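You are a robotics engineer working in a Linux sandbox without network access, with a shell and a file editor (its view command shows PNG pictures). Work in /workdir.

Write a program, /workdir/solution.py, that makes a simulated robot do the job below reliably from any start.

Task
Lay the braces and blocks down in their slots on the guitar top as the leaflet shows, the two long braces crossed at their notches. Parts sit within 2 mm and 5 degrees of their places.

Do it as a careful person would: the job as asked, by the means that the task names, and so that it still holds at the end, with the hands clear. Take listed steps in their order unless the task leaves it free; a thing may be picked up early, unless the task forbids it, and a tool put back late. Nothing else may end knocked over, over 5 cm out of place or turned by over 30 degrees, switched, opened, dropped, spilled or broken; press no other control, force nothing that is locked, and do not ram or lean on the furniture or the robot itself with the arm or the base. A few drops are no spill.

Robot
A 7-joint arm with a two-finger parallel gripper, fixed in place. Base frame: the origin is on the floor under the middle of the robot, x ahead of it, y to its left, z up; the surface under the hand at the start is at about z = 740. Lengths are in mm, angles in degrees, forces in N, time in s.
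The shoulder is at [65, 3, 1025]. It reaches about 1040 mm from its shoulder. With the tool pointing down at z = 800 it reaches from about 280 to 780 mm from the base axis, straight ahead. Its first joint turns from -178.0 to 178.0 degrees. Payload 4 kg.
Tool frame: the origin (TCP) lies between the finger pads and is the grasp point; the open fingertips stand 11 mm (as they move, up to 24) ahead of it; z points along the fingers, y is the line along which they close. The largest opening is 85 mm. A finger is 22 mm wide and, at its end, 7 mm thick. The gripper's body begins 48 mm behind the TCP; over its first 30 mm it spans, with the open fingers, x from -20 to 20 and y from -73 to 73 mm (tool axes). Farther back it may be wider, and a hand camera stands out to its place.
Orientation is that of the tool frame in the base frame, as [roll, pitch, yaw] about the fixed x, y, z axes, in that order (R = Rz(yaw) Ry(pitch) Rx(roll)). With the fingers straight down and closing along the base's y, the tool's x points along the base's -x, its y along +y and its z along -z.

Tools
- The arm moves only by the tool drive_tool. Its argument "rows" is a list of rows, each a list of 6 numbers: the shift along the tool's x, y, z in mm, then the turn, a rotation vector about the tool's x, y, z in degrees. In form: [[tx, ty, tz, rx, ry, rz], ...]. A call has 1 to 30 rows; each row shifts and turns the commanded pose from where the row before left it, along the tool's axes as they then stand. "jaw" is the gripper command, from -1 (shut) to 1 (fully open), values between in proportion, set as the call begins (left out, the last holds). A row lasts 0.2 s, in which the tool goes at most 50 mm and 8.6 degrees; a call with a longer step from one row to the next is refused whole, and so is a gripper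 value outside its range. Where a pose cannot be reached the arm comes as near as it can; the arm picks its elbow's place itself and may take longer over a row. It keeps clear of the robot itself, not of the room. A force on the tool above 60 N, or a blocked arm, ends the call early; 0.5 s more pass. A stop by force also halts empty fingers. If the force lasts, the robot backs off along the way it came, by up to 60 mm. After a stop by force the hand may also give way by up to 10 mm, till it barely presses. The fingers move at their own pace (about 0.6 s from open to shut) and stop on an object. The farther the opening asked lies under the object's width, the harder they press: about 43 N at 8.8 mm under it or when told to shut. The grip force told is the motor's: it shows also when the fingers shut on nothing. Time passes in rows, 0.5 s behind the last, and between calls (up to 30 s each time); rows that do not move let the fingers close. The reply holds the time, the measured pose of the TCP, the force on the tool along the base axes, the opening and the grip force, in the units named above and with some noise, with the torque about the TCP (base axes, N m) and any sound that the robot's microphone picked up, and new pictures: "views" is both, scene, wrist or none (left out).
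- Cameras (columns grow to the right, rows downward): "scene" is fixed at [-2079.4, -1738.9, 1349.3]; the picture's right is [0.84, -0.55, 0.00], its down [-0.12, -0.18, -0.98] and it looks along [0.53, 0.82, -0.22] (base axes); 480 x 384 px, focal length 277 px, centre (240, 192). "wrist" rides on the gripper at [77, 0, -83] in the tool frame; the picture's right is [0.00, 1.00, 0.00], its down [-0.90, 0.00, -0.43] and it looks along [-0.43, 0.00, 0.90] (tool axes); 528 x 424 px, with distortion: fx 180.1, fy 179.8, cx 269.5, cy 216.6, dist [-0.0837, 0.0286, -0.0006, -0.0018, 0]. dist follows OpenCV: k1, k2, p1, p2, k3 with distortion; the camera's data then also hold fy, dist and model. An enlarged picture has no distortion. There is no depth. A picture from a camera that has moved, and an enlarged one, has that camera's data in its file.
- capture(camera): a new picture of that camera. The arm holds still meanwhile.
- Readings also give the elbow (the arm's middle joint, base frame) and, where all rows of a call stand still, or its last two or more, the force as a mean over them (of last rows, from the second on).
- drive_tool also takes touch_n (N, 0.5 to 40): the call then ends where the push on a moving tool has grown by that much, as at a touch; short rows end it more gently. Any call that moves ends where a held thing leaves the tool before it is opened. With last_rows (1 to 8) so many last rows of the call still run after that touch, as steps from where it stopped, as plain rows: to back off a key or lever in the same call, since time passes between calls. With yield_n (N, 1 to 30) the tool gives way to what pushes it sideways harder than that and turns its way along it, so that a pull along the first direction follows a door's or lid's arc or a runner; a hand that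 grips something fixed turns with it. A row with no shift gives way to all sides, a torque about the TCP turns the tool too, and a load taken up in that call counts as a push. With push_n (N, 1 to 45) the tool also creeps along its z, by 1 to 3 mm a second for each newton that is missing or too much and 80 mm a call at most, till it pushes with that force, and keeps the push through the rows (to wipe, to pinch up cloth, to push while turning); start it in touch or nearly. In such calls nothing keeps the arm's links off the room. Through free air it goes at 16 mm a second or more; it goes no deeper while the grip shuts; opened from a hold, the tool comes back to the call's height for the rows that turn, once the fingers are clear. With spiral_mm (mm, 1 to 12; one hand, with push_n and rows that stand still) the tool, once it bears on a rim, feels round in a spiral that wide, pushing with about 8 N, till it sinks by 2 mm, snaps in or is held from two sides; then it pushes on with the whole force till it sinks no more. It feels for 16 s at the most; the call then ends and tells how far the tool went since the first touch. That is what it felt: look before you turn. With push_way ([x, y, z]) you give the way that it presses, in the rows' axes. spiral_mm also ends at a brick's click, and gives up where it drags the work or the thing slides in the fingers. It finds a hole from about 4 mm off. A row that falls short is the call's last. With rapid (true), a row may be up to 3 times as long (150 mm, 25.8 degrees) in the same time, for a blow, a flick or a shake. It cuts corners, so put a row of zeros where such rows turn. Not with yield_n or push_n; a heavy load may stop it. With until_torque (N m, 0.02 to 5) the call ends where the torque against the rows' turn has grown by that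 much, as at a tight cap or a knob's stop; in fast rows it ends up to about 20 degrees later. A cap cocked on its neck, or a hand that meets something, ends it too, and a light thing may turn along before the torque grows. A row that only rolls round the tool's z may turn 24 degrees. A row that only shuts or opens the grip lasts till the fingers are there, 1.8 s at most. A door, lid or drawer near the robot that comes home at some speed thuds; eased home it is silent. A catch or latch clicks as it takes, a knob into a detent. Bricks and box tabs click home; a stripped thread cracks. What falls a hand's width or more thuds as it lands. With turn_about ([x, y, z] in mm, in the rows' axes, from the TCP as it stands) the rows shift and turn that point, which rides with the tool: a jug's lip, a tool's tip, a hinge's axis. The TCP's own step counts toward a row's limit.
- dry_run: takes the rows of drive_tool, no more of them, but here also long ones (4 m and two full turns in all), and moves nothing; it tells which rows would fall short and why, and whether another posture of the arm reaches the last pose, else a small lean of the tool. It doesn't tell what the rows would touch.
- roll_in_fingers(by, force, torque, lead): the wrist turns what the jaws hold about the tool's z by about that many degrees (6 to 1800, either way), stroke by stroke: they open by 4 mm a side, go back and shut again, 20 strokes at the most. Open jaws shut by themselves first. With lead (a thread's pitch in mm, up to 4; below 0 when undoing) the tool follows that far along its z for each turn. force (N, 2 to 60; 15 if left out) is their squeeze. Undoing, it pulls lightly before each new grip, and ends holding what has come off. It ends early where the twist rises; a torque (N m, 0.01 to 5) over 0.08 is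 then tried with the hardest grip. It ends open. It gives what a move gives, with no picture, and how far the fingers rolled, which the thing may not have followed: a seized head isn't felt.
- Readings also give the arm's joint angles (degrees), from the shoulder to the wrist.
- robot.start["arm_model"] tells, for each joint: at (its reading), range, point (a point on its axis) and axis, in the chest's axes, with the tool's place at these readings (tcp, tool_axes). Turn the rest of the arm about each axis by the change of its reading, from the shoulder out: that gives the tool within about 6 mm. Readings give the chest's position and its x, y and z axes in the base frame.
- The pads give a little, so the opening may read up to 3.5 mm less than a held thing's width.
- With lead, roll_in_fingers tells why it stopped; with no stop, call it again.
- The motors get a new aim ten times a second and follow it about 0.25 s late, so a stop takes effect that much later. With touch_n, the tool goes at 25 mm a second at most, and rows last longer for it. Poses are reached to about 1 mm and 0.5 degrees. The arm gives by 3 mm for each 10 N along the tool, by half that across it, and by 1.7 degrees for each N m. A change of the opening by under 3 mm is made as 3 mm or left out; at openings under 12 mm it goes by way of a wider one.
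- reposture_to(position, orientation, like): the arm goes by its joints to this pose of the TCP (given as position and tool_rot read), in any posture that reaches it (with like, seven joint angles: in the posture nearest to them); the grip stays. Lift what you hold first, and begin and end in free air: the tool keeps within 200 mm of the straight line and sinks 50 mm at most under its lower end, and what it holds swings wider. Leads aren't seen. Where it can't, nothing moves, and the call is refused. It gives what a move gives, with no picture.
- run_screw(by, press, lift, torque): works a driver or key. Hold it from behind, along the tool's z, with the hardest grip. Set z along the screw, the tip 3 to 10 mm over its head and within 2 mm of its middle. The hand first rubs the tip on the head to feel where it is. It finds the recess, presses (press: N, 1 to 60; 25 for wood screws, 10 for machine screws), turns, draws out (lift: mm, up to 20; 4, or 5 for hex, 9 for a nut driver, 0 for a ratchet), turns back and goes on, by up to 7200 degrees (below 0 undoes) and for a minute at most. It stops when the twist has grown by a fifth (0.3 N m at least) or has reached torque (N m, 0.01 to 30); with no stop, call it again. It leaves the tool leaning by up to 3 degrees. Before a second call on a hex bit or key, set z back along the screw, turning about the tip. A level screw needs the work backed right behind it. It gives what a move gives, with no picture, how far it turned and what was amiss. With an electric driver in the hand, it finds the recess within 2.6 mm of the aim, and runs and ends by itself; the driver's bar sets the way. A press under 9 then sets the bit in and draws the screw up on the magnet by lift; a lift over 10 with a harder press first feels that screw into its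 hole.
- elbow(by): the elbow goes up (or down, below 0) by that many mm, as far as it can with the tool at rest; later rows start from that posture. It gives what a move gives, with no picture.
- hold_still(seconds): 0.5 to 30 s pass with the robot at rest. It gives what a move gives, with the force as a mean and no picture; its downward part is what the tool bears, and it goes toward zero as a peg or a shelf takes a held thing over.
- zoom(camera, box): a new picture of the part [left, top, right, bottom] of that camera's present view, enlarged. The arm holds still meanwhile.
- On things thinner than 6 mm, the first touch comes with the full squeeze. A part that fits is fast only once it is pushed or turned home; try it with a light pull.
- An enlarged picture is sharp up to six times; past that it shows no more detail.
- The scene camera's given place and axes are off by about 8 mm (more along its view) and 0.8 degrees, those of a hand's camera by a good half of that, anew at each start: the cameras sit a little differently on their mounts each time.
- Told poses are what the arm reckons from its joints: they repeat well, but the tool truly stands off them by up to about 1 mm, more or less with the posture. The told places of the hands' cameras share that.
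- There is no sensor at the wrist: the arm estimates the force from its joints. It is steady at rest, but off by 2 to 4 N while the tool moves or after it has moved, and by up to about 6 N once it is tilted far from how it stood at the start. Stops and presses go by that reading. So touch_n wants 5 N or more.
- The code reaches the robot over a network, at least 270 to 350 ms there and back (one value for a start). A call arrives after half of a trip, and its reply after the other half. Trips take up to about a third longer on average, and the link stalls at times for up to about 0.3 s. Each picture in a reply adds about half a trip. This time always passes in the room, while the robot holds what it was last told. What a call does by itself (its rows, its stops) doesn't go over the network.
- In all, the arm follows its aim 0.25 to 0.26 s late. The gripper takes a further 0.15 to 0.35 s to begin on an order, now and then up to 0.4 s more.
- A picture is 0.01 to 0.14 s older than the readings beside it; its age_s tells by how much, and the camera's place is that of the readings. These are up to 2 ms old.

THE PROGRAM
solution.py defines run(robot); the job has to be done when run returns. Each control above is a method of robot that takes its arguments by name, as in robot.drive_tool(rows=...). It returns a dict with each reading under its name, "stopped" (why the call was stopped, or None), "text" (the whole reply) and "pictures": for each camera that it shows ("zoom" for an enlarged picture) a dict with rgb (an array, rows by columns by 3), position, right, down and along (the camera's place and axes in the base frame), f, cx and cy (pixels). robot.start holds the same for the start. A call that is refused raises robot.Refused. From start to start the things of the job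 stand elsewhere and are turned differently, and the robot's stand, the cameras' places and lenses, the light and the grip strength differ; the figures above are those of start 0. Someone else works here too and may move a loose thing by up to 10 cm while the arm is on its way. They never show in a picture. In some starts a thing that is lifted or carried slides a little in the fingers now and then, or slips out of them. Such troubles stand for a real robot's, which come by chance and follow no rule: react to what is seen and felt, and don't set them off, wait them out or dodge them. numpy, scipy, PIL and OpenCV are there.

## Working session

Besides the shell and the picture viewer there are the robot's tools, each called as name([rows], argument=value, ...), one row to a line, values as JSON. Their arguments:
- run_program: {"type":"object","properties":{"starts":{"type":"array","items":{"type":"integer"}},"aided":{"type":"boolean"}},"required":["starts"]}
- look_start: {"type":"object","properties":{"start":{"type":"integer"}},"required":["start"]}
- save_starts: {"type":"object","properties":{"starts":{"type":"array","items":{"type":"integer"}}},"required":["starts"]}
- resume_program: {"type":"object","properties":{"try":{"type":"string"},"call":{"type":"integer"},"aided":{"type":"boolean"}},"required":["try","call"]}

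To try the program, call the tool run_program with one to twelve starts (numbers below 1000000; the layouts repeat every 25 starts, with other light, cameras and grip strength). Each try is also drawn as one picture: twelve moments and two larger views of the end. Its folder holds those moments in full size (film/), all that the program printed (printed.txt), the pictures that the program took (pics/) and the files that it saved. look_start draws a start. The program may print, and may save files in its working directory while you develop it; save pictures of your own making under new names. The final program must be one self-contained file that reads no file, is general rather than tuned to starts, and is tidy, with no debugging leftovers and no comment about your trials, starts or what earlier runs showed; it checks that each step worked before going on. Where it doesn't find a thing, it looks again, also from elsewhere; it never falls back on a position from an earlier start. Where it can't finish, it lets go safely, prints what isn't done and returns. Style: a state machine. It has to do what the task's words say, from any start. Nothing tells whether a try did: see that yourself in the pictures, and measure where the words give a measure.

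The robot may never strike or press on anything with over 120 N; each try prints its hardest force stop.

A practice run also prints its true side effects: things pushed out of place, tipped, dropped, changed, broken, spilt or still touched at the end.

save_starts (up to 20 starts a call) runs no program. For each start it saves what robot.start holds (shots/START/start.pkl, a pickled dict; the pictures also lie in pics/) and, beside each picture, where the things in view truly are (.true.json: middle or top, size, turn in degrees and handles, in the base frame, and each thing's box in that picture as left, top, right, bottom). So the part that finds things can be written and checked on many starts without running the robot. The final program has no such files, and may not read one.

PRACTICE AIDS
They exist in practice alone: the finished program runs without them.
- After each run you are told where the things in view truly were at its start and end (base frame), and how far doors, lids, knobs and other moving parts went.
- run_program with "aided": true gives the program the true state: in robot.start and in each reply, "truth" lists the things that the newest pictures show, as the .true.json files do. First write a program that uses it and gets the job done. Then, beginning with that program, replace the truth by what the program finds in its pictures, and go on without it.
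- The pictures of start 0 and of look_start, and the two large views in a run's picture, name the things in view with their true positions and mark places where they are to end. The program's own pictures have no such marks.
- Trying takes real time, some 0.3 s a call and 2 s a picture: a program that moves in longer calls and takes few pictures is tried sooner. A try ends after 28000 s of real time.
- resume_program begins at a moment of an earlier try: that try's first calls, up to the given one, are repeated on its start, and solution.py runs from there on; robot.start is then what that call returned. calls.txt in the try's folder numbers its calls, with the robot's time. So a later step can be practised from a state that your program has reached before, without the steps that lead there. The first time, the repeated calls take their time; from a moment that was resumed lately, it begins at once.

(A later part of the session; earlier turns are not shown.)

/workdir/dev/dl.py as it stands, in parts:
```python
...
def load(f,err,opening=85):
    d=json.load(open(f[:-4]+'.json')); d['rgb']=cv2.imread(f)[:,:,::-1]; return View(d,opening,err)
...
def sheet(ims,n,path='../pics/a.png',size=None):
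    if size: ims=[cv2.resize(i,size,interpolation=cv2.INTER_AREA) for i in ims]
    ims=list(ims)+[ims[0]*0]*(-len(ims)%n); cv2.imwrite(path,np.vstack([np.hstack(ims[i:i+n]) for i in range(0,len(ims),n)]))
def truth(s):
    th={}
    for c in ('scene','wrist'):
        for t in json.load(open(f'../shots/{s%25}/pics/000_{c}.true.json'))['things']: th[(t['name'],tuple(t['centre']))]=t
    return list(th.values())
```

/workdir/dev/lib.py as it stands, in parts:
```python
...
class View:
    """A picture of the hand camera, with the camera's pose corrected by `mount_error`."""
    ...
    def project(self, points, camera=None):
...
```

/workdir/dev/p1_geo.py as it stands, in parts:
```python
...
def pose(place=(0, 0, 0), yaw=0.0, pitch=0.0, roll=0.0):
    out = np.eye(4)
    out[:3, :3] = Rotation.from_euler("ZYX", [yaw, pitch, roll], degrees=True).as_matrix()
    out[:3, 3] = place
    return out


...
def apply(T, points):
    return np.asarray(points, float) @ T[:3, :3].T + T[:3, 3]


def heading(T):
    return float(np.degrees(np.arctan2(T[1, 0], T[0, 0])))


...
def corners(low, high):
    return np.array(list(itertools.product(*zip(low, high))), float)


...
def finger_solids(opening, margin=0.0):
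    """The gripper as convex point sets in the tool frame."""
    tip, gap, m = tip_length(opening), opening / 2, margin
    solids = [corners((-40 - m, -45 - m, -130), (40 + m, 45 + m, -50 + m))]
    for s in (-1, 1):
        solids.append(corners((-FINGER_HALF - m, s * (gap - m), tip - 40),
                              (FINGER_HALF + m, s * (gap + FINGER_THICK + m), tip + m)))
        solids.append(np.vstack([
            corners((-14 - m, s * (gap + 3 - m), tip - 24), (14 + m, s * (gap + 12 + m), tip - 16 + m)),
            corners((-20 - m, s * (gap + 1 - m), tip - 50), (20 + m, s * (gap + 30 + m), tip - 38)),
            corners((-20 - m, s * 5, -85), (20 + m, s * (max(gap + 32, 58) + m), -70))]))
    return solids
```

```bash
cd /workdir/dev; cat p2_vis.py p2b_fit.py
```

```text
# ------------------------------------------------------------------ pictures
class View:
    """A picture of the hand camera, with the camera's pose corrected by `mount_error`."""

    def __init__(self, picture, opening, mount_error):
        self.rgb = np.asarray(picture["rgb"], np.float32)
        self.focal = np.array([picture["f"], picture.get("fy", picture["f"])], float)
        self.centre = np.array([picture["cx"], picture["cy"]], float) - 0.5
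        self.dist = np.asarray(picture.get("dist", np.zeros(5)), float)
        u, _, vt = np.linalg.svd(np.array([picture[k] for k in ("right", "down", "along")], float).T)
        told = np.eye(4)
        told[:3, :3], told[:3, 3] = u @ vt, picture["position"]
        self.tool, self.opening = told @ inv(MOUNT), opening
        self.correct(mount_error)
        red, green, blue = np.moveaxis(cv2.GaussianBlur(self.rgb, (0, 0), 0.8), 2, 0)
        self.warm, self.yellow = red - green, red - blue
        self.woodiness = self.warm / (red + green + 10)
        self.blueness = (blue - np.maximum(red, green)) / (blue + green + 10)
        self.paleness = blue / (red + 5)
        self.brightness = green

    def correct(self, mount_error):
        self.camera = self.tool @ MOUNT @ twist(mount_error)
        self.eye = self.camera[:3, 3]

    def project(self, points, camera=None):
        camera = self.camera if camera is None else camera
        local = (np.asarray(points, float) - camera[:3, 3]) @ camera[:3, :3]
        flat = local[..., :2] / np.maximum(local[..., 2:], 2.0)
        if self.dist.any():
            k1, k2, p1, p2 = self.dist[:4]
            x, y = flat[..., 0], flat[..., 1]
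            r = np.minimum(x * x + y * y, 5.0)
            gain = 1 + k1 * r + k2 * r * r
            flat = np.stack([x * gain + 2 * p1 * x * y + p2 * (r + 2 * x * x),
                             y * gain + 2 * p2 * x * y + p1 * (r + 2 * y * y)], -1)
        return np.clip(flat * self.focal + self.centre, -2e4, 2e4)

    def onto_level(self, pixels, z):
        """Where the rays of these pixels meet the height z."""
        flat = (np.asarray(pixels, float).reshape(-1, 2) - self.centre) / self.focal
        if self.dist.any():
            flat = cv2.undistortPoints(flat[:, None], np.eye(3), self.dist)[:, 0]
        rays = np.c_[flat, np.ones(len(flat))] @ self.camera[:3, :3].T
        return self.eye + rays * ((z - self.eye[2]) / np.minimum(rays[:, 2:], -0.05))

    def inside(self, pixels, margin=0.0):
        rows, cols = self.warm.shape
        return ((pixels >= margin) & (pixels <= np.array([cols, rows]) - 1 - margin)).all(-1)

    def sample(self, image, pixels):
        return map_coordinates(image, [pixels[..., 1], pixels[..., 0]], order=1, mode="nearest")

    def lookup(self, mask, pixels):
        rows, cols = mask.shape
        at = np.clip(np.rint(pixels), 0, (cols - 1, rows - 1)).astype(int)
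        return mask[at[..., 1], at[..., 0]]

    def paint(self, solids=(), faces=(), grow=0):
        """The mask of convex point sets and of flat polygons, given in the base frame."""
        mask = np.zeros(self.warm.shape, np.uint8)
        for points in solids:
            if self.dist.any():
                points = (points[:, None] + (points[None] - points[:, None])
                          * np.array([0, 0.25, 0.5])[:, None, None, None]).reshape(-1, 3)
            hull = cv2.convexHull(np.rint(self.project(points) * 16).astype(np.int32))
            cv2.fillConvexPoly(mask, hull, 1, cv2.LINE_8, 4)
        for points in faces:
            cv2.fillPoly(mask, [np.rint(self.project(points) * 16).astype(np.int32)], 1, cv2.LINE_8, 4)
        if grow:
            mask = cv2.dilate(mask, np.ones((2 * grow + 1,) * 2, np.uint8))
        return mask > 0

    def paint_part(self, kind, T, grow=0):
        return self.paint(faces=[apply(T, face) for face in SHAPES[kind].faces], grow=grow)

    def fingers(self, margin=2.0):
        return self.paint([apply(self.tool, s) for s in finger_solids(self.opening, margin)])

    def edge_frames(self, points, tangents, outwards):
        """Pixels of edge points, their outward normals and the pixels per mm across the edge."""
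        pixels = self.project(points)
        along = self.project(points + 0.1 * tangents) - pixels
        normals = along[:, ::-1] * (1, -1) / (np.linalg.norm(along, axis=1)[:, None] + 1e-9)
        side = ((self.project(points + 0.1 * outwards) - pixels) * normals).sum(1)
        zoom = self.focal[0] / np.maximum((points - self.eye) @ self.camera[:3, 2], 2.0)
        return pixels, normals * np.where(side < 0, -1, 1)[:, None], zoom

    def find_edges(self, image, pixels, normals, reach):
        """The steepest fall of `image` along each normal: how far off it is, and how steep."""
        span = float(np.max(reach)) + 3
        steps = np.arange(-span, span + 0.25, 0.5)
        line = pixels[:, None] + normals[:, None] * steps[:, None]
        aside = normals[:, None, ::-1] * (1.5, -1.5)
        profile = sum(self.sample(image, line + k * aside) for k in (-1, 0, 1)) / 3
        fall = -2 * gaussian_filter1d(profile, 1.6, order=1, axis=1, mode="nearest")
        peak = (fall >= np.roll(fall, 1, 1)) & (fall > np.roll(fall, -1, 1))
        nearness = 1 - 0.5 * (steps / reach[:, None]) ** 2
        rated = np.where(peak & (nearness >= 0.5), fall * nearness, 0)
        best, rows = np.clip(rated.argmax(1), 1, len(steps) - 2), np.arange(len(pixels))
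        a, b, c = fall[rows, best - 1], fall[rows, best], fall[rows, best + 1]
        offset = steps[best] + 0.5 * np.clip(0.5 * (a - c) / np.minimum(a - 2 * b + c, -1e-6), -1, 1)
        return offset, np.where(rated[rows, best] > 0, b, 0)


# ------------------------------------------------------------------ the template in a picture
def slot_pose(board, slot):
    _, x, y, angle = SLOTS[slot]
    return board @ pose((x, y, SLOT_FLOOR), angle)


def slot_rims():
    """Points on the slots' rims in the board frame, with direction, outward normal and slot."""
    rows = []
    for slot, (kind, *_) in enumerate(SLOTS):
        T, half = slot_pose(np.eye(4), slot), SHAPES[kind].size[:2] / 2 + SLOT_PLAY
        for axis, sign in itertools.product((0, 1), (-1, 1)):
            out, along, span = sign * np.eye(3)[axis], np.eye(3)[1 - axis], half[1 - axis] - 2
            for t in np.linspace(-span, span, max(4, int(span * 0.7))):
                if kind not in (LOWER, UPPER) or axis == 0 or abs(t - NOTCH_AT) > 9:
                    point = apply(T, out * half[axis] + along * t + (0, 0, MAT_TOP - SLOT_FLOOR))
                    rows.append(np.r_[point, T[:3, :3] @ along, T[:3, :3] @ out, slot])
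    rows = np.array(rows)
    return rows[:, :3], rows[:, 3:6], rows[:, 6:9], rows[:, 9].astype(int)


RIM, RIM_ALONG, RIM_OUT, RIM_SLOT = slot_rims()
MAT_POLYGON = np.array([(x, y, MAT_TOP) for y, x in MAT_OUTLINE]
                       + [(-x, y, MAT_TOP) for y, x in MAT_OUTLINE[-2:0:-1]])
BOARD_BOX = corners((-BOARD_HALF[0], BOARD_SHIFT - BOARD_HALF[1], 0),
                    (BOARD_HALF[0], BOARD_SHIFT + BOARD_HALF[1], BOARD_TOP))


def rim_marks(view, board, hidden, reach):
    """The floors' borders that the view shows: board points, found pixels, normals, share found."""
    far_wall = ((apply(inv(board), view.eye) - RIM) * RIM_OUT).sum(1) < 0
    points = RIM - np.outer(far_wall, (0, 0, MAT_TOP - SLOT_FLOOR))
    turn = board[:3, :3].T
    pixels, normals, zoom = view.edge_frames(apply(board, points), RIM_ALONG @ turn, RIM_OUT @ turn)
    seen = view.inside(pixels, 6) & ~view.lookup(hidden, pixels)
    seen &= (view.eye[2] - board[2, 3]) > 0.45 * np.linalg.norm(apply(board, points) - view.eye, axis=1)
    points, pixels, normals, zoom = points[seen], pixels[seen], normals[seen], zoom[seen]
    if len(points) < 10:
        return points[:0], pixels[:0], normals[:0], 0.0
    offset, steep = view.find_edges(view.yellow, pixels, normals, np.maximum(reach * zoom, 1.5))
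    pixels = pixels + normals * offset[:, None]
    beyond = pixels + normals * np.maximum(2.5, 1.2 * zoom)[:, None]
    good = (steep > max(3.0, 0.3 * np.median(steep))) & (view.sample(view.yellow, beyond) < 0)
    return points[good], pixels[good], normals[good], float(good.mean())


def blue_patch(view):
    """The points of the largest blue patch at the mat's height, and whether it is seen whole."""
    fingers = view.fingers(4)
    blue = (view.blueness > 0.05) & (view.brightness > 35) & ~fingers
    blue = cv2.morphologyEx(blue.astype(np.uint8), cv2.MORPH_OPEN, np.ones((3, 3), np.uint8))
    blue = cv2.morphologyEx(blue, cv2.MORPH_CLOSE, np.ones((15, 15), np.uint8))
    best = None
    for outline in cv2.findContours(blue, cv2.RETR_EXTERNAL, cv2.CHAIN_APPROX_NONE)[0]:
        points = view.onto_level(outline[:, 0], BENCH_Z + MAT_TOP)[:, :2].astype(np.float32)
        area = cv2.contourArea(points)
        if 15e3 < area < 140e3 and np.hypot(*points.mean(0)) < 950 and (best is None or area > best[0]):
            best = area, points
    return None if best is None else best[1]


def place_template(view, guess, shift, turn):
    """The board's pose near `guess` at which the mat and its slots match the view best."""
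    grid = np.stack(np.meshgrid(np.arange(-280, 281, 2.0), np.arange(-280, 281, 2.0), indexing="ij"), -1)
    pixels = view.project(apply(guess, np.dstack([grid, np.full(grid.shape[:2], MAT_TOP)])))
    known = view.inside(pixels) & ~view.lookup(view.fingers(4), pixels)
    seen = np.where(known, np.clip(view.sample(view.blueness, pixels) / 0.08, -1, 1), 0).astype(np.float32)
    edge, best = int(shift / 2), (-np.inf, None)
    for angle in turn:
        T, model = pose(yaw=angle), np.zeros(seen.shape, np.float32)
        polygons = [(MAT_POLYGON * (1.15, 1.1, 1), -1.0), (MAT_POLYGON, 0.5)]
        polygons += [(apply(slot_pose(np.eye(4), i), SHAPES[s[0]].corners[[0, 2, 6, 4]]), -2.0)
                     for i, s in enumerate(SLOTS)]
        for points, value in polygons:
            cv2.fillPoly(model, [np.rint((apply(T, points)[:, 1::-1] + 280) * 8).astype(np.int32)],
                         value, cv2.LINE_8, 4)
        match = cv2.matchTemplate(cv2.copyMakeBorder(seen, *[edge] * 4, cv2.BORDER_CONSTANT), model, cv2.TM_CCORR)
        _, score, _, (col, row) = cv2.minMaxLoc(match)
        if score > best[0]:
            best = score, guess @ pose((2.0 * (row - edge), 2.0 * (col - edge), 0), angle)
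    return best[1]


def calibrate(views, boards):
    """The board's pose and the camera's mount error from views with rough board poses."""
    marks = []
    for view, board in zip(views, boards):
        view.correct(np.zeros(6))
        marks.append(register(view, board, view.fingers(6), (8, 8, 10, 1, 1, 2), (4, 3, 2, 1))[1])
    x = np.zeros(9 + 3 * len(views))

    def board_of(x):
        return boards[0] @ pose((x[6], x[7], 0), x[8])

    def residuals(x):
        out = []
        for i, (view, (points, pixels, normals, _)) in enumerate(zip(views, marks)):
            camera = shifted(view.tool @ MOUNT @ twist(x[:6]), x[9 + 3 * i:12 + 3 * i])
            out.append(((view.project(apply(board_of(x), points), camera) - pixels) * normals).sum(1))
        return np.concatenate(out)

    sigma = [10] * 3 + [1] * 3 + [30, 30, 5] + [0.08] * 3 * len(views)
    for scale in (10.0, 2.0, 0.6):
        x = solve(residuals, x, sigma, scale=scale, rounds=3)
    for view in views:
        view.correct(x[:6])
    good = min(m[3] for m in marks) > 0.6 and np.median(np.abs(residuals(x))) < 0.6
    return (board_of(x), x[:6]) if good else None


def register(view, board, hidden, sigma, reaches):
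    """Where the board lies as this view sees it, with the marks that tell so."""
    x, marks = np.zeros(6), None
    pivot = pose(view.onto_level(view.centre, board[2, 3] + MAT_TOP)[0])
    local = inv(pivot) @ board
    for reach in reaches:
        marks = points, pixels, normals, _ = rim_marks(view, moved(pivot, x) @ local, hidden, reach)
        if len(points) >= 10:
            x = solve(lambda y: ((view.project(apply(moved(pivot, y) @ local, points)) - pixels)
                                 * normals).sum(1), x, sigma, scale=0.6 * reach, rounds=3)
    return moved(pivot, x) @ local, marks


# ------------------------------------------------------------------ a part in a picture
ON_BENCH = (8, 8, 1e-3, 1e-3, 1e-3, 8)


def outline(view, kind, T, hidden):
    """The part's silhouette, where the view shows it: part points, pixels, normals, scale."""
    shape = SHAPES[kind]
    sight = apply(inv(T), view.eye) - shape.points
    rim = ((sight * shape.first).sum(1) > 0) != ((sight * shape.second).sum(1) > 0)
    points, turn = shape.points[rim], T[:3, :3].T
    pixels, normals, zoom = view.edge_frames(apply(T, points), shape.tangents[rim] @ turn,
                                             (shape.first + shape.second)[rim] @ turn)
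    keep = view.inside(pixels, 5) & ~view.lookup(view.paint_part(kind, T), pixels + 3 * normals)
    keep &= ~view.lookup(hidden, pixels + 2 * normals) & ~view.lookup(hidden, pixels - normals)
    return points[keep], pixels[keep], normals[keep], zoom[keep]


def fit_part(sights, kind, T, sigma=ON_BENCH, reaches=(4, 2.5, 1.5, 1)):
    """Pull the part's silhouette onto the edges of wood.  `sights` holds (view, hidden) pairs.

    Gives the pose, and the share of the silhouette that has an edge on it."""
    x, share = np.zeros(6), 0.0
    for reach in reaches:
        marks, total = [], 0
        for view, hidden in sights:
            points, pixels, normals, zoom = outline(view, kind, T @ twist(x), hidden)
            total += len(points)
            if len(points):
                offset, steep = view.find_edges(view.warm, pixels, normals, np.maximum(reach * zoom, 2.0))
                good = steep > max(1.5, 0.2 * np.median(steep))
                pixels = pixels + normals * offset[:, None]
                marks.append((view, points[good], pixels[good], normals[good], zoom[good]))

        def residuals(y):
            at = T @ twist(y)
            return np.concatenate([((view.project(apply(at, points)) - pixels) * normals).sum(1)
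                                   / np.maximum(1.0, 0.25 * zoom) for view, points, pixels, normals, zoom in marks])

        if sum(len(m[1]) for m in marks) < 8:
            return T, 0.0
        x = solve(residuals, x, sigma, scale=0.7 * reach, rounds=3)
        share = float((np.abs(residuals(x)) < 1.6).sum() / total)
    return T @ twist(x), share
```

```bash
cd /workdir/dev; cat p3_arm.py x_survey.py dl.py; ls /workdir /workdir/runs
```

```text
# ------------------------------------------------------------------ the arm
class Blocked(Exception):
    """A move that cannot be made, or that was stopped on its way."""


class Arm:
    """Moves the tool to poses, and keeps track of the pose that is commanded."""

    def __init__(self, robot):
        self.robot = robot
        self.shoulder = np.array(robot.start["chest position"], float)
        self.shoulder[:2] += robot.start["arm_model"]["point"][0][:2]
        self.mount_error = np.zeros(6)
        self.biases = []
        self.note(robot.start)
        self.command = self.tool

    def note(self, reply):
        self.reply, self.opening = reply, float(reply["opening"])
        roll, pitch, yaw = reply["tool_rot"]
        bias = np.mean(self.biases[-12:], 0) if self.biases else 0.0
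        self.tool = pose(np.array(reply["position"], float) + bias, yaw, pitch, roll)
        return reply

    # -------------------------------------------------------------- reach
    def bearing(self, T):
        wrist = apply(T, (0, 0, -HAND_LENGTH)) - self.shoulder
        return float(np.degrees(np.arctan2(wrist[1], wrist[0])))

    def joints(self, T):
        """Stretch from shoulder to wrist, and the last two joints, with the elbow up."""
        wrist = T[:3, 3] - HAND_LENGTH * T[:3, 2] - self.shoulder
        stretch, out = np.linalg.norm(wrist), np.hypot(wrist[0], wrist[1])
        dip = np.arccos(np.clip((stretch ** 2 + FOREARM ** 2 - UPPER_ARM ** 2) / (2 * stretch * FOREARM), -1, 1))
        slope = np.arctan2(wrist[2], out) - dip
        forearm = np.r_[wrist[:2] / out * np.cos(slope), np.sin(slope)] @ T[:3, :3]
        return stretch, np.degrees(np.arccos(forearm[2])), np.degrees(np.arctan2(forearm[1], forearm[0]))

    def reaches(self, T, slack=0.0):
        stretch, bend, spin = self.joints(T)
        return 255 + slack < stretch < 729 - slack and 8 < bend < 114 - slack / 3 and abs(spin) < 166 - slack

    # -------------------------------------------------------------- moves
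    def path(self, goals, speed=45.0, start=None):
        """Poses one row apart through the goals, never turning the wrist through its stop."""
        def numbers(T):
            yaw, lean, roll = hand_angles(T)
            return np.r_[T[:3, 3], self.bearing(T) + wrap(yaw - self.bearing(T)), lean, roll]

        poses, here = [], numbers(self.command if start is None else start)
        for goal in goals:
            change = numbers(goal) - here
            need = max(np.linalg.norm(change[:3]) / speed, np.abs(change[3:]).sum() / 8.0, 1e-6)
            ramp = np.arange(1, int(np.ceil(need)) + (3 if need > 1 else 1))
            steps = np.minimum(np.minimum(ramp, ramp[::-1]), 2.0)
            for part in np.cumsum(steps) / steps.sum():
                at = here + change * part
                poses.append(hand(at[:3], *at[3:]))
            here = here + change
        return poses

    def rows(self, poses):
        chain = [self.command] + list(poses)
        return [untwist(inv(a) @ b).round(4).tolist() for a, b in zip(chain, chain[1:])]

    def drive(self, poses, **options):
        """Run the poses as rows.  Tells whether the robot ended the call early."""
        for first in range(0, len(poses), 30):
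            chunk = poses[first:first + 30]
            reply = self.note(self.robot.drive_tool(rows=self.rows(chunk), **options))
            self.command = self.tool if reply["stopped"] else chunk[-1]
            if reply["stopped"]:
                return True
        return False

    def move(self, *goals, speed=45.0, **options):
        """Go through free air.  Raises Blocked where the arm does not get there."""
        poses = self.path(goals, speed)
        for first in range(0, len(poses), 30):
            chunk = poses[first:first + 30]
            stopped = self.drive(chunk, **options)
            miss = untwist(inv(chunk[-1]) @ self.tool)
            self.command = self.tool
            if stopped or np.linalg.norm(miss[:3]) > 15 or np.linalg.norm(miss[3:]) > 3:
                raise Blocked(self.reply["stopped"] or "the arm fell short of a pose")

    def set_jaws(self, opening, rows=2):
        self.drive([self.command] * rows, jaw=jaw_for(opening))

    def feel(self, goal, force=6.0, step=2.0):
        """Creep to the goal, and tell whether a touch ended that."""
        return self.drive(self.path([goal], step), touch_n=force)

    def unwind(self, T):
        """Go by the joints to T, into the posture with the elbow up and the wrist mid-range."""
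        roll, pitch, yaw = Rotation.from_matrix(T[:3, :3]).as_euler("xyz", degrees=True)
        like = [self.bearing(T), 15, 0, 85, 0, 75, float(self.joints(T)[2])]
        self.note(self.robot.reposture_to(position=T[:3, 3].tolist(), orientation=[roll, pitch, yaw], like=like))
        self.command = self.tool

    # -------------------------------------------------------------- pictures
    def look(self, points=None, box=None):
        """An enlarged picture that takes in these points, or this box of the camera's view."""
        if points is not None:
            pixels = View(dict(self.robot.start["pictures"]["wrist"], rgb=np.zeros((2, 2, 3))), 0, np.zeros(6)
                          ).project(points, self.tool @ MOUNT @ twist(self.mount_error))
            box = np.r_[pixels.min(0), pixels.max(0)]
        size = np.array(PICTURE_SIZE, float)
        low, high = np.clip(box[:2], 0, size), np.clip(box[2:], 0, size)
        half = size * np.clip(((high - low) / size).max(), 1 / 6, 1) / 2
        middle = np.clip((low + high) / 2, half, size - half)
        reply = self.robot.zoom(camera="wrist", box=[int(round(v)) for v in np.r_[middle - half, middle + half]])
        view = View(reply["pictures"]["zoom"], self.opening, self.mount_error)
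        self.biases.append(view.tool[:3, 3] - np.array(self.reply["position"], float))
        self.tool = view.tool
        return view


def jaw_for(opening):
    return float(np.clip(opening / 42.5 - 1, -1, 1))


import pickle
def run(robot):
    arm=Arm(robot); D={}
    v=View(robot.start['pictures']['wrist'],85,np.zeros(6)); b=blue_patch(v)
    az=np.degrees(np.arctan2(b[:,1].mean(),b[:,0].mean()-60)); print('az',az)
    pol=lambda r,a,z:(60+r*np.cos(np.radians(a)),r*np.sin(np.radians(a)),z)
    T=arm.tool.copy(); a0=arm.bearing(T); T[:3,3]=pol(370,a0,1085); d=(T[:3,3]-arm.tool[:3,3])/6
    arm.drive([shifted(arm.tool,d*i) for i in range(1,7)])
    arm.unwind(hand(pol(400,az,1070),az,15)); print(arm.reply['joint angles'])
    v=arm.look(box=[0,0,528,424]); D['first']=v; b=blue_patch(v)
    c=cv2.minAreaRect(b)[0]; board=place_template(v,pose((*c,BENCH_Z),az),60,np.arange(-180,180,4.)); print(board[:3,3],heading(board))
    h=heading(board); vs=[];bs=[]
    for yaw,lean,dist,at in [(0,22,300,(-20,0)),(100,15,260,(0,0)),(50,0,190,(0,90)),(-50,0,190,(0,-90)),(-100,15,260,(0,0))]:
        arm.move(aimed(apply(board,(*at,MAT_TOP)),h+yaw,lean,dist))
        v=arm.look(box=[100,70,430,335]); vs.append(v); bs.append(place_template(v,board,24,np.arange(-4,4.1,1.)))
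    D['cal']=(vs,bs); board,arm.mount_error=calibrate(vs,bs); print('cal',board[:3,3],heading(board),arm.mount_error)
    T=hand(apply(board,(60,45,MAT_TOP+24+12)),h); arm.move(raised(T,50),T,jaw=-1); arm.feel(raised(T,-18)); print('mat',arm.tool[2,3]-24,arm.reply['stopped'])
    arm.move(raised(T,150),jaw=1)
    D['board']=board; D['err']=arm.mount_error; D['survey']=[]
    for u,w in [(-80,-310),(130,-330),(20,-500),(0,0),(-80,310),(130,330),(20,480)]:
        P=apply(board,(u,w,0)); az=np.degrees(np.arctan2(P[1],P[0]-60)); T=aimed(P,h,25,330)
        while not arm.reaches(T,3): T=shifted(T,-10*np.array([np.cos(np.radians(az)),np.sin(np.radians(az)),0]))
        arm.move(T); D['survey'].append(arm.look(box=[45,0,485,353]))
    D['truth']=arm.reply.get('truth'); D['side']=[]
    if abs(robot.start['position'][0]-457.4)<1:
      for P,yaw in SIDE:
        T=aimed(P,yaw,-12,190); arm.move(raised(arm.tool,0) if arm.tool[2,3]>900 else raised(arm.tool,40)); arm.move(raised(T,50),T)
        D['side'].append(arm.look(corners(np.array(P)-[70,70,0],np.array(P)+[70,70,0])))
    pk=lambda v:dict(rgb=v.rgb.astype(np.uint8),f=v.focal[0],cx=v.centre[0]+.5,cy=v.centre[1]+.5,position=(v.tool@MOUNT)[:3,3],right=(v.tool@MOUNT)[:3,0],down=(v.tool@MOUNT)[:3,1],along=(v.tool@MOUNT)[:3,2],opening=v.opening)
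    D['first']=pk(D['first']); D['cal']=([pk(v) for v in vs],bs); D['survey']=[pk(v) for v in D['survey']]; D['side']=[pk(v) for v in D['side']]
    pickle.dump(D,open('d.pkl','wb'))
from lib import *
import json,glob,pickle
def load(f,err,opening=85):
    d=json.load(open(f[:-4]+'.json')); d['rgb']=cv2.imread(f)[:,:,::-1]; return View(d,opening,err)
def draw(v,kind,T,im=None,col=(255,0,255),k=1):
    im=cv2.resize(v.rgb.astype(np.uint8)[:,:,::-1],None,fx=k,fy=k,interpolation=cv2.INTER_CUBIC) if im is None else im
    for f in SHAPES[kind].faces: cv2.polylines(im,[np.rint(((v.project(apply(T,f))+.5)*k-.5)*16).astype(np.int32)],True,col,1,cv2.LINE_AA,4)
    return im
def sheet(ims,n,path='../pics/a.png',size=None):
    if size: ims=[cv2.resize(i,size,interpolation=cv2.INTER_AREA) for i in ims]
    ims=list(ims)+[ims[0]*0]*(-len(ims)%n); cv2.imwrite(path,np.vstack([np.hstack(ims[i:i+n]) for i in range(0,len(ims),n)]))
def truth(s):
    th={}
    for c in ('scene','wrist'):
        for t in json.load(open(f'../shots/{s%25}/pics/000_{c}.true.json'))['things']: th[(t['name'],tuple(t['centre']))]=t
    return list(th.values())
/workdir:
all.txt
dev
pics
runs
shots
solution.py
start0

/workdir/runs:
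002_start1
004_start17
005_start0
005_start17
005_start18
005_start5
006_start17
007_start17
008_start17
009_start0
009_start1
009_start11
009_start17
009_start19
009_start9
```

```bash
cd /workdir; wc all.txt; head -c 3500 all.txt; echo; cat dev/t8.py dev/t7.py; python3 -c "
import json
d=json.load(open('shots/0/pics/000_scene.true.json')); print(d.keys()); 
for t in d['things'][:40]: print(t)
" | cut -c1-260
```

```text
  355  4715 30936 all.txt
--- 0 [459.3, -35.4, 1076.3] [180.0, 0.2, 179.8] [122.3, -43.6, 79.0, 88.4, 43.3, 98.6, 140.6]
    long lower brace [588.0, -111.0, 748.0] [290.0, 9.0, 16.0] -47.0 0 [740.0, 756.0] r=598 
    long upper brace [209.0, -448.0, 748.0] [290.0, 9.0, 16.0] -47.0 0 [740.0, 756.0] r=494 
    thick brace [651.0, -109.0, 749.0] [190.0, 12.0, 17.0] -36.0 0 [740.0, 757.0] r=660 
    tone bar [347.0, -633.0, 747.0] [125.0, 8.0, 13.0] -59.0 0 [740.0, 753.0] r=722 
    short brace [679.0, -3.0, 745.0] [46.0, 7.0, 11.0] -22.0 0 [740.0, 751.0] r=679 
    short brace [684.0, -62.0, 745.0] [46.0, 7.0, 11.0] -41.0 0 [740.0, 751.0] r=687 
    short brace [731.0, -114.0, 745.0] [46.0, 7.0, 11.0] -30.0 0 [740.0, 751.0] r=740 
    flat strip [799.0, -31.0, 744.0] [130.0, 16.0, 8.0] -34.0 0 [740.0, 748.0] r=800 
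    neck block [375.0, -753.0, 760.0] [55.0, 28.0, 40.0] 104.0 0 [740.0, 780.0] r=841 
    bridge plate [566.0, 33.0, 752.0] [74.0, 22.0, 4.0] -46.0 0 [750.0, 754.0] r=567 
    plate rest [566.0, 33.0, 745.0] [55.0, 34.0, 10.0] -46.0 0 [740.0, 750.0] r=567 
--- 1 [430.4, -291.5, 987.8] [-180.0, 0.0, 180.0] [-28.6, 24.9, 14.6, 86.0, -6.5, 69.9, -135.8]
    long lower brace [417.0, 249.0, 748.0] [290.0, 9.0, 16.0] 5.0 0 [740.0, 756.0] r=486 
    long upper brace [426.0, -274.0, 748.0] [290.0, 9.0, 16.0] 2.0 0 [740.0, 756.0] r=507 
    tone bar [471.0, -330.0, 747.0] [125.0, 8.0, 13.0] -174.0 0 [740.0, 753.0] r=575 
    tone bar [400.0, -245.0, 747.0] [125.0, 8.0, 13.0] -1.0 0 [740.0, 753.0] r=469 
    short brace [305.0, -361.0, 745.0] [46.0, 7.0, 11.0] -22.0 0 [740.0, 751.0] r=473 
    short brace [581.0, -335.0, 745.0] [46.0, 7.0, 11.0] 7.0 0 [740.0, 751.0] r=671 
    short brace [576.0, 297.0, 745.0] [46.0, 7.0, 11.0] -17.0 0 [740.0, 751.0] r=648 
    short brace [652.0, -298.0, 745.0] [46.0, 7.0, 11.0] 26.0 0 [740.0, 751.0] r=717 
    neck block [719.0, -399.0, 760.0] [55.0, 28.0, 40.0] 155.0 0 [740.0, 780.0] r=822 
    tail block [393.0, -523.0, 760.0] [62.0, 15.0, 40.0] -79.0 0 [740.0, 780.0] r=654 
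    square cleat [521.0, -432.0, 743.0] [17.0, 17.0, 7.0] 43.0 0 [740.0, 747.0] r=677 
    bracing leaflet [762.0, -45.0, 873.0] [420.0, 193.0, 265.0] -84.0 0 [740.0, 1005.0] r=763 
--- 2 [325.9, -324.4, 1049.2] [-180.0, 0.0, 180.0] [-50.4, 15.6, 0.6, 87.5, -0.2, 76.9, -128.9]
    long lower brace [446.0, 199.0, 748.0] [290.0, 9.0, 16.0] 3.0 0 [740.0, 756.0] r=488 
    long upper brace [461.0, -326.0, 748.0] [290.0, 9.0, 16.0] -2.0 0 [740.0, 756.0] r=565 
    thick brace [514.0, 239.0, 749.0] [190.0, 12.0, 17.0] -1.0 0 [740.0, 757.0] r=567 
    tone bar [358.0, -372.0, 747.0] [125.0, 8.0, 13.0] -11.0 0 [740.0, 753.0] r=516 
    tone bar [569.0, -372.0, 747.0] [125.0, 8.0, 13.0] 5.0 0 [740.0, 753.0] r=680 
    short brace [428.0, -434.0, 745.0] [46.0, 7.0, 11.0] 10.0 0 [740.0, 751.0] r=610 
    short brace [481.0, 325.0, 745.0] [46.0, 7.0, 11.0] 30.0 0 [740.0, 751.0] r=581 
    short brace [468.0, -374.0, 745.0] [46.0, 7.0, 11.0] 37.0 0 [740.0, 751.0] r=599 
    short brace [391.0, 273.0, 745.0] [46.0, 7.0, 11.0] -2.0 0 [740.0, 751.0] r=477 
    short brace [643.0, -409.0, 745.0] [46.0, 7.0, 11.0] -22.0 0 [740.0, 751.0] r=762 
    short brace [655.0, 270.0, 745.0] [46.0, 7.0, 11.0] -8.0 0 [740.0, 751.0] r=708 
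    flat strip [773.0, 156.0, 744.0] [130.0, 16.0, 8.0] 58.0 0 [740.0, 748.0] r=789 
    neck block [713.0, -503.0, 760.0] [55.0, 28.0, 40.0] 72.0 0 [740.0, 780.0] r=873 
    tail block [480.0, -541.0, 760.0] [62.0, 15.0, 40.0] -69.0 0 [740.0, 780.0
from dl import *
ims=[]
for s in (19,11,0):
    D=pickle.load(open(f'../runs/009_start{s}/d.pkl','rb'))
    for i in (0,1,2,5):
        v=View(D['survey'][i],85,D['err']); im=v.rgb.astype(np.uint8)[:,:,::-1].copy()
        for m in (v.fingers(2),v.paint([apply(D['board'],BOARD_BOX)])): cv2.drawContours(im,cv2.findContours(m.astype(np.uint8),cv2.RETR_LIST,1)[0],-1,(255,0,255),1)
        ims.append(im)
sheet(ims,4,size=(396,318))
from dl import *
import lib
err=np.array([0.876,-2.853,-7.238,-0.217,0.069,0.026])
fs=sorted(glob.glob('../runs/009_start17/pics/*zoom.png'))
vs=[load(f,err) for f in fs[13:]]
TH=[(t['name'],pose((*t['centre'][:2],t['foot_top_z'][0]),t['yaw'])) for t in truth(17) if t['name'] in KINDS]
board=pose((452.2,31.5,740),0)
def hid(v,i):
    m=v.fingers(3)|v.paint([apply(board,BOARD_BOX)])
    for j,(k,T) in enumerate(TH):
        if j!=i and v.inside(v.project(T[:3,3]),-300): m|=v.paint_part(k,T,3)
    return m
ims=[]
for i,(k,T) in enumerate(TH):
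    use=[v for v in vs if v.inside(v.project(apply(T,SHAPES[k].points)),5).mean()>.3]
    if not use: continue
    S=[(v,hid(v,i)) for v in use]; T2,sh=fit_part(S,k,T); print(k,len(use),np.round(untwist(inv(T)@T2)[[0,1,5]],2),round(sh,2))
    # side profile
    if KINDS[k][3] and k not in [a for a,_ in ims]:
        L,W,H=SHAPES[k].size; row=[]
        for v in use:
            e=apply(inv(T2),v.eye)
            if abs(e[1])<0.45*e[2] or abs(e[0])>L/2: continue
            ys=-np.sign(e[1])*W/2; X,Z=np.meshgrid(np.arange(-L/2,L/2,.1),np.arange(H+3,1,-.05))
            q=v.project(apply(T2,np.stack([X,X*0+ys,Z],-1))); w=v.sample(v.warm,q); g=gaussian_filter1d(w,8,order=1,axis=0)
            z=Z[g.argmax(0),0]; ok=v.inside(q[len(q)//2],5)&~v.lookup(hid(v,i),q[40]); row+=list(zip(L/2-abs(X[0,ok]),z[ok],X[0,ok]))
        row=np.array(row)
        if len(row):
            from scipy.optimize import least_squares
            m=(row[:,0]>1.5)&(row[:,0]<70)
            f=lambda p:p[1]+(p[3]-p[1])*np.clip(row[m,0]/p[0],0,1)**p[2]-row[m,1]
            r=least_squares(f,[KINDS[k][3],5,1.6,H],loss='soft_l1',f_scale=.2); print('    scallop,end,exp,H',r.x.round(2),np.median(abs(r.fun)).round(2))
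    if k in(LOWER,UPPER):
        for v in use:
            e=apply(inv(T2),v.eye); X=np.arange(-30,30,.05)
            P=np.c_[X,X*0,X*0+16] if k==LOWER else np.c_[X,X*0+np.sign(e[1])*4.5,X*0+2]
            if k==LOWER: P[:,1]=-np.sign(e[1])*3.5
            q=v.project(apply(T2,P))
            if v.inside(q).all(): g=gaussian_filter1d(v.sample(v.warm,q),6,order=1); print('    notch',X[g.argmin()].round(2),X[g.argmax()].round(2))
dict_keys(['time_s', 'things'])
{'name': 'long lower brace', 'centre': [588.0, -111.0, 748.0], 'size': [290.0, 9.0, 16.0], 'yaw': -47.0, 'tilt': 0, 'foot_top_z': [740.0, 756.0]}
{'name': 'long upper brace', 'centre': [209.0, -448.0, 748.0], 'size': [290.0, 9.0, 16.0], 'yaw': -47.0, 'tilt': 0, 'foot_top_z': [740.0, 756.0], 'box': [360, 199, 396, 203]}
{'name': 'thick brace', 'centre': [651.0, -109.0, 749.0], 'size': [190.0, 12.0, 17.0], 'yaw': -36.0, 'tilt': 0, 'foot_top_z': [740.0, 757.0]}
{'name': 'tone bar', 'centre': [347.0, -633.0, 747.0], 'size': [125.0, 8.0, 13.0], 'yaw': -59.0, 'tilt': 0, 'foot_top_z': [740.0, 753.0]}
{'name': 'short brace', 'centre': [679.0, -3.0, 745.0], 'size': [46.0, 7.0, 11.0], 'yaw': -22.0, 'tilt': 0, 'foot_top_z': [740.0, 751.0]}
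{'name': 'short brace', 'centre': [684.0, -62.0, 745.0], 'size': [46.0, 7.0, 11.0], 'yaw': -41.0, 'tilt': 0, 'foot_top_z': [740.0, 751.0]}
{'name': 'short brace', 'centre': [731.0, -114.0, 745.0], 'size': [46.0, 7.0, 11.0], 'yaw': -30.0, 'tilt': 0, 'foot_top_z': [740.0, 751.0]}
{'name': 'flat strip', 'centre': [799.0, -31.0, 744.0], 'size': [130.0, 16.0, 8.0], 'yaw': -34.0, 'tilt': 0, 'foot_top_z': [740.0, 748.0]}
{'name': 'neck block', 'centre': [375.0, -753.0, 760.0], 'size': [55.0, 28.0, 40.0], 'yaw': 104.0, 'tilt': 0, 'foot_top_z': [740.0, 780.0], 'box': [421, 201, 430, 207]}
{'name': 'bridge plate', 'centre': [566.0, 33.0, 752.0], 'size': [74.0, 22.0, 4.0], 'yaw': -46.0, 'tilt': 0, 'foot_top_z': [750.0, 754.0]}
{'name': 'plate rest', 'centre': [566.0, 33.0, 745.0], 'size': [55.0, 34.0, 10.0], 'yaw': -46.0, 'tilt': 0, 'foot_top_z': [740.0, 750.0]}
```

View /workdir/pics/a.png

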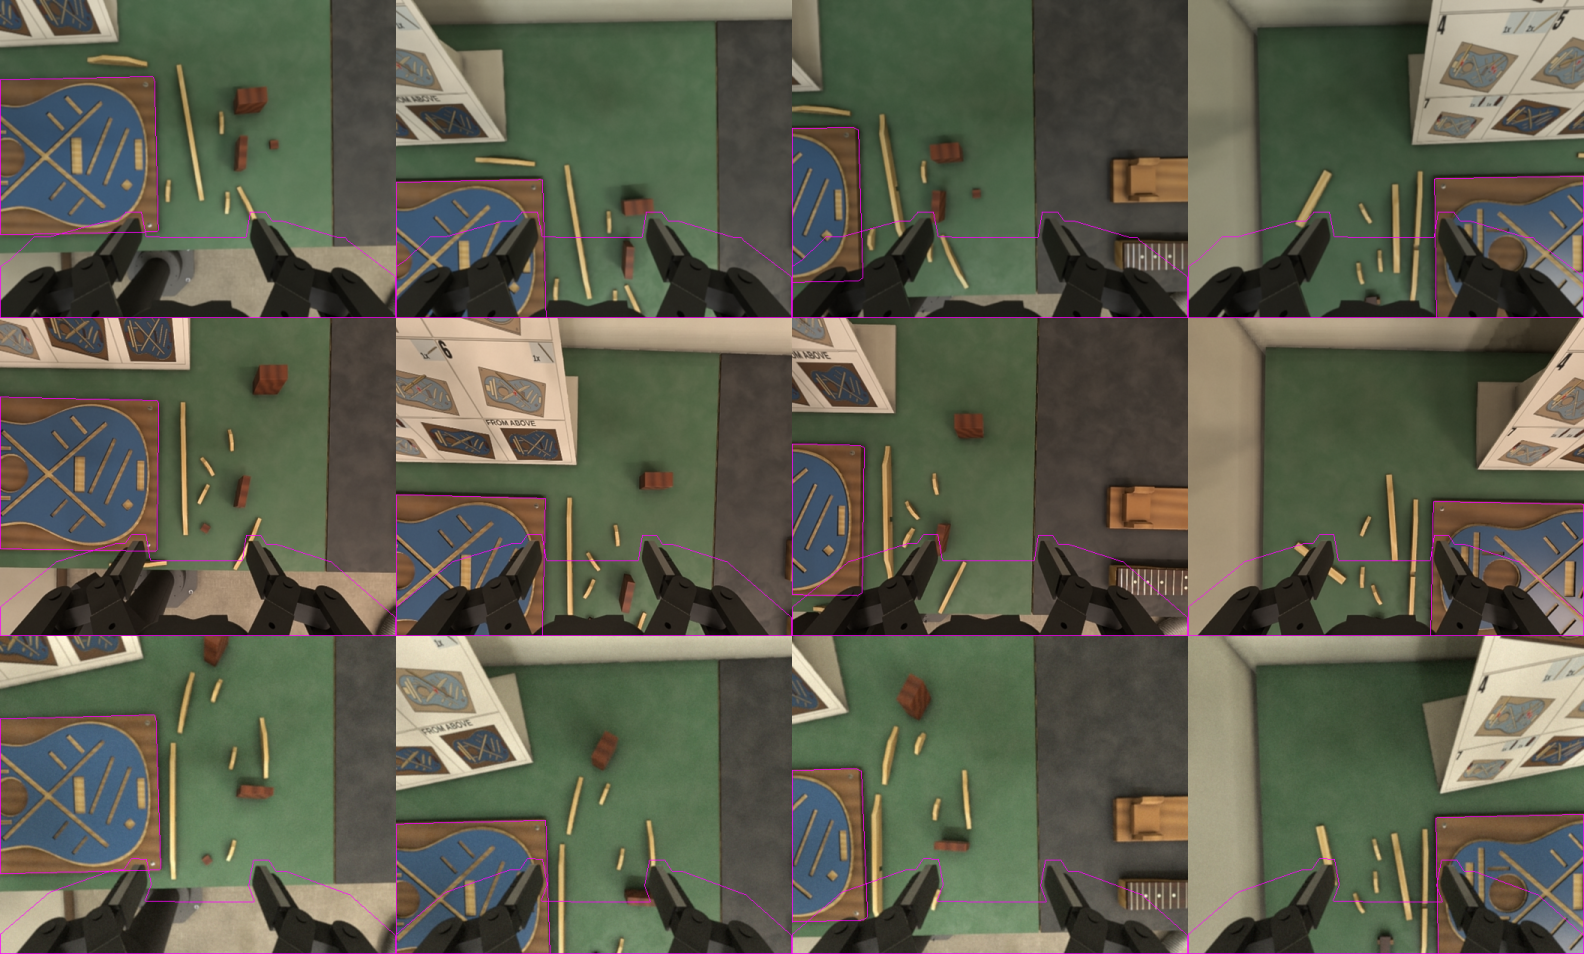

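```bash
cd /workdir/dev; python3 - <<'E'
import re
s=open('p1_geo.py').read()
s=s.replace("solids = [corners((-40 - m, -45 - m, -130), (40 + m, 45 + m, -50 + m))]","solids = [corners((-20 - m, -45 - m, -85), (20 + m, 45 + m, -48 + m))]")
open('p1_geo.py','w').write(s)
E
cat p1_geo.py p2_vis.py p2b_fit.py p3_arm.py > lib.py
cat > t9.py <<'E'
from dl import *
ims=[]
for s in (1,19):
    D=pickle.load(open(f'../runs/009_start{s}/d.pkl','rb'))
    L=[t for t in truth(s) if 'leaflet' in t['name']]; print(s,L,D['board'][:3,3],heading(D['board']))
    if not L: continue
    T=pose((*L[0]['centre'][:2],740),L[0]['yaw']+90)
    for d in (D['first'],D['survey'][1],D['survey'][3],D['survey'][5],D['survey'][2],D['survey'][6]):
        v=View(d,85,D['err']); im=v.rgb.astype(np.uint8)[:,:,::-1].copy()
        def line(P,col): 
            P=np.array(P,float); Q=np.vstack([np.linspace(a,b,10) for a,b in zip(P,P[1:])]); cv2.polylines(im,[np.rint(v.project(apply(T,Q))).astype(np.int32)],False,col,1)
        line([(-96,-210,0),(96,-210,0),(96,210,0),(-96,210,0),(-96,-210,0)],(255,0,255))
        for xt,col in ((0,(0,0,255)),(50,(0,255,255)),(96,(255,255,0))): line([(-96,-210,0),(xt,-210,265),(xt,210,265),(-96,210,0)],col)
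        ims.append(im)
    break
sheet(ims,3,size=(528,424))
E
python3 t9.py
```

```text
1 [{'name': 'bracing leaflet', 'centre': [762.0, -45.0, 873.0], 'size': [420.0, 193.0, 265.0], 'yaw': -84.0, 'tilt': 0, 'foot_top_z': [740.0, 1005.0], 'box': [281, 264, 561, 471]}] [452.96162996 -17.69377837 740.        ] -0.038987092823981745
```

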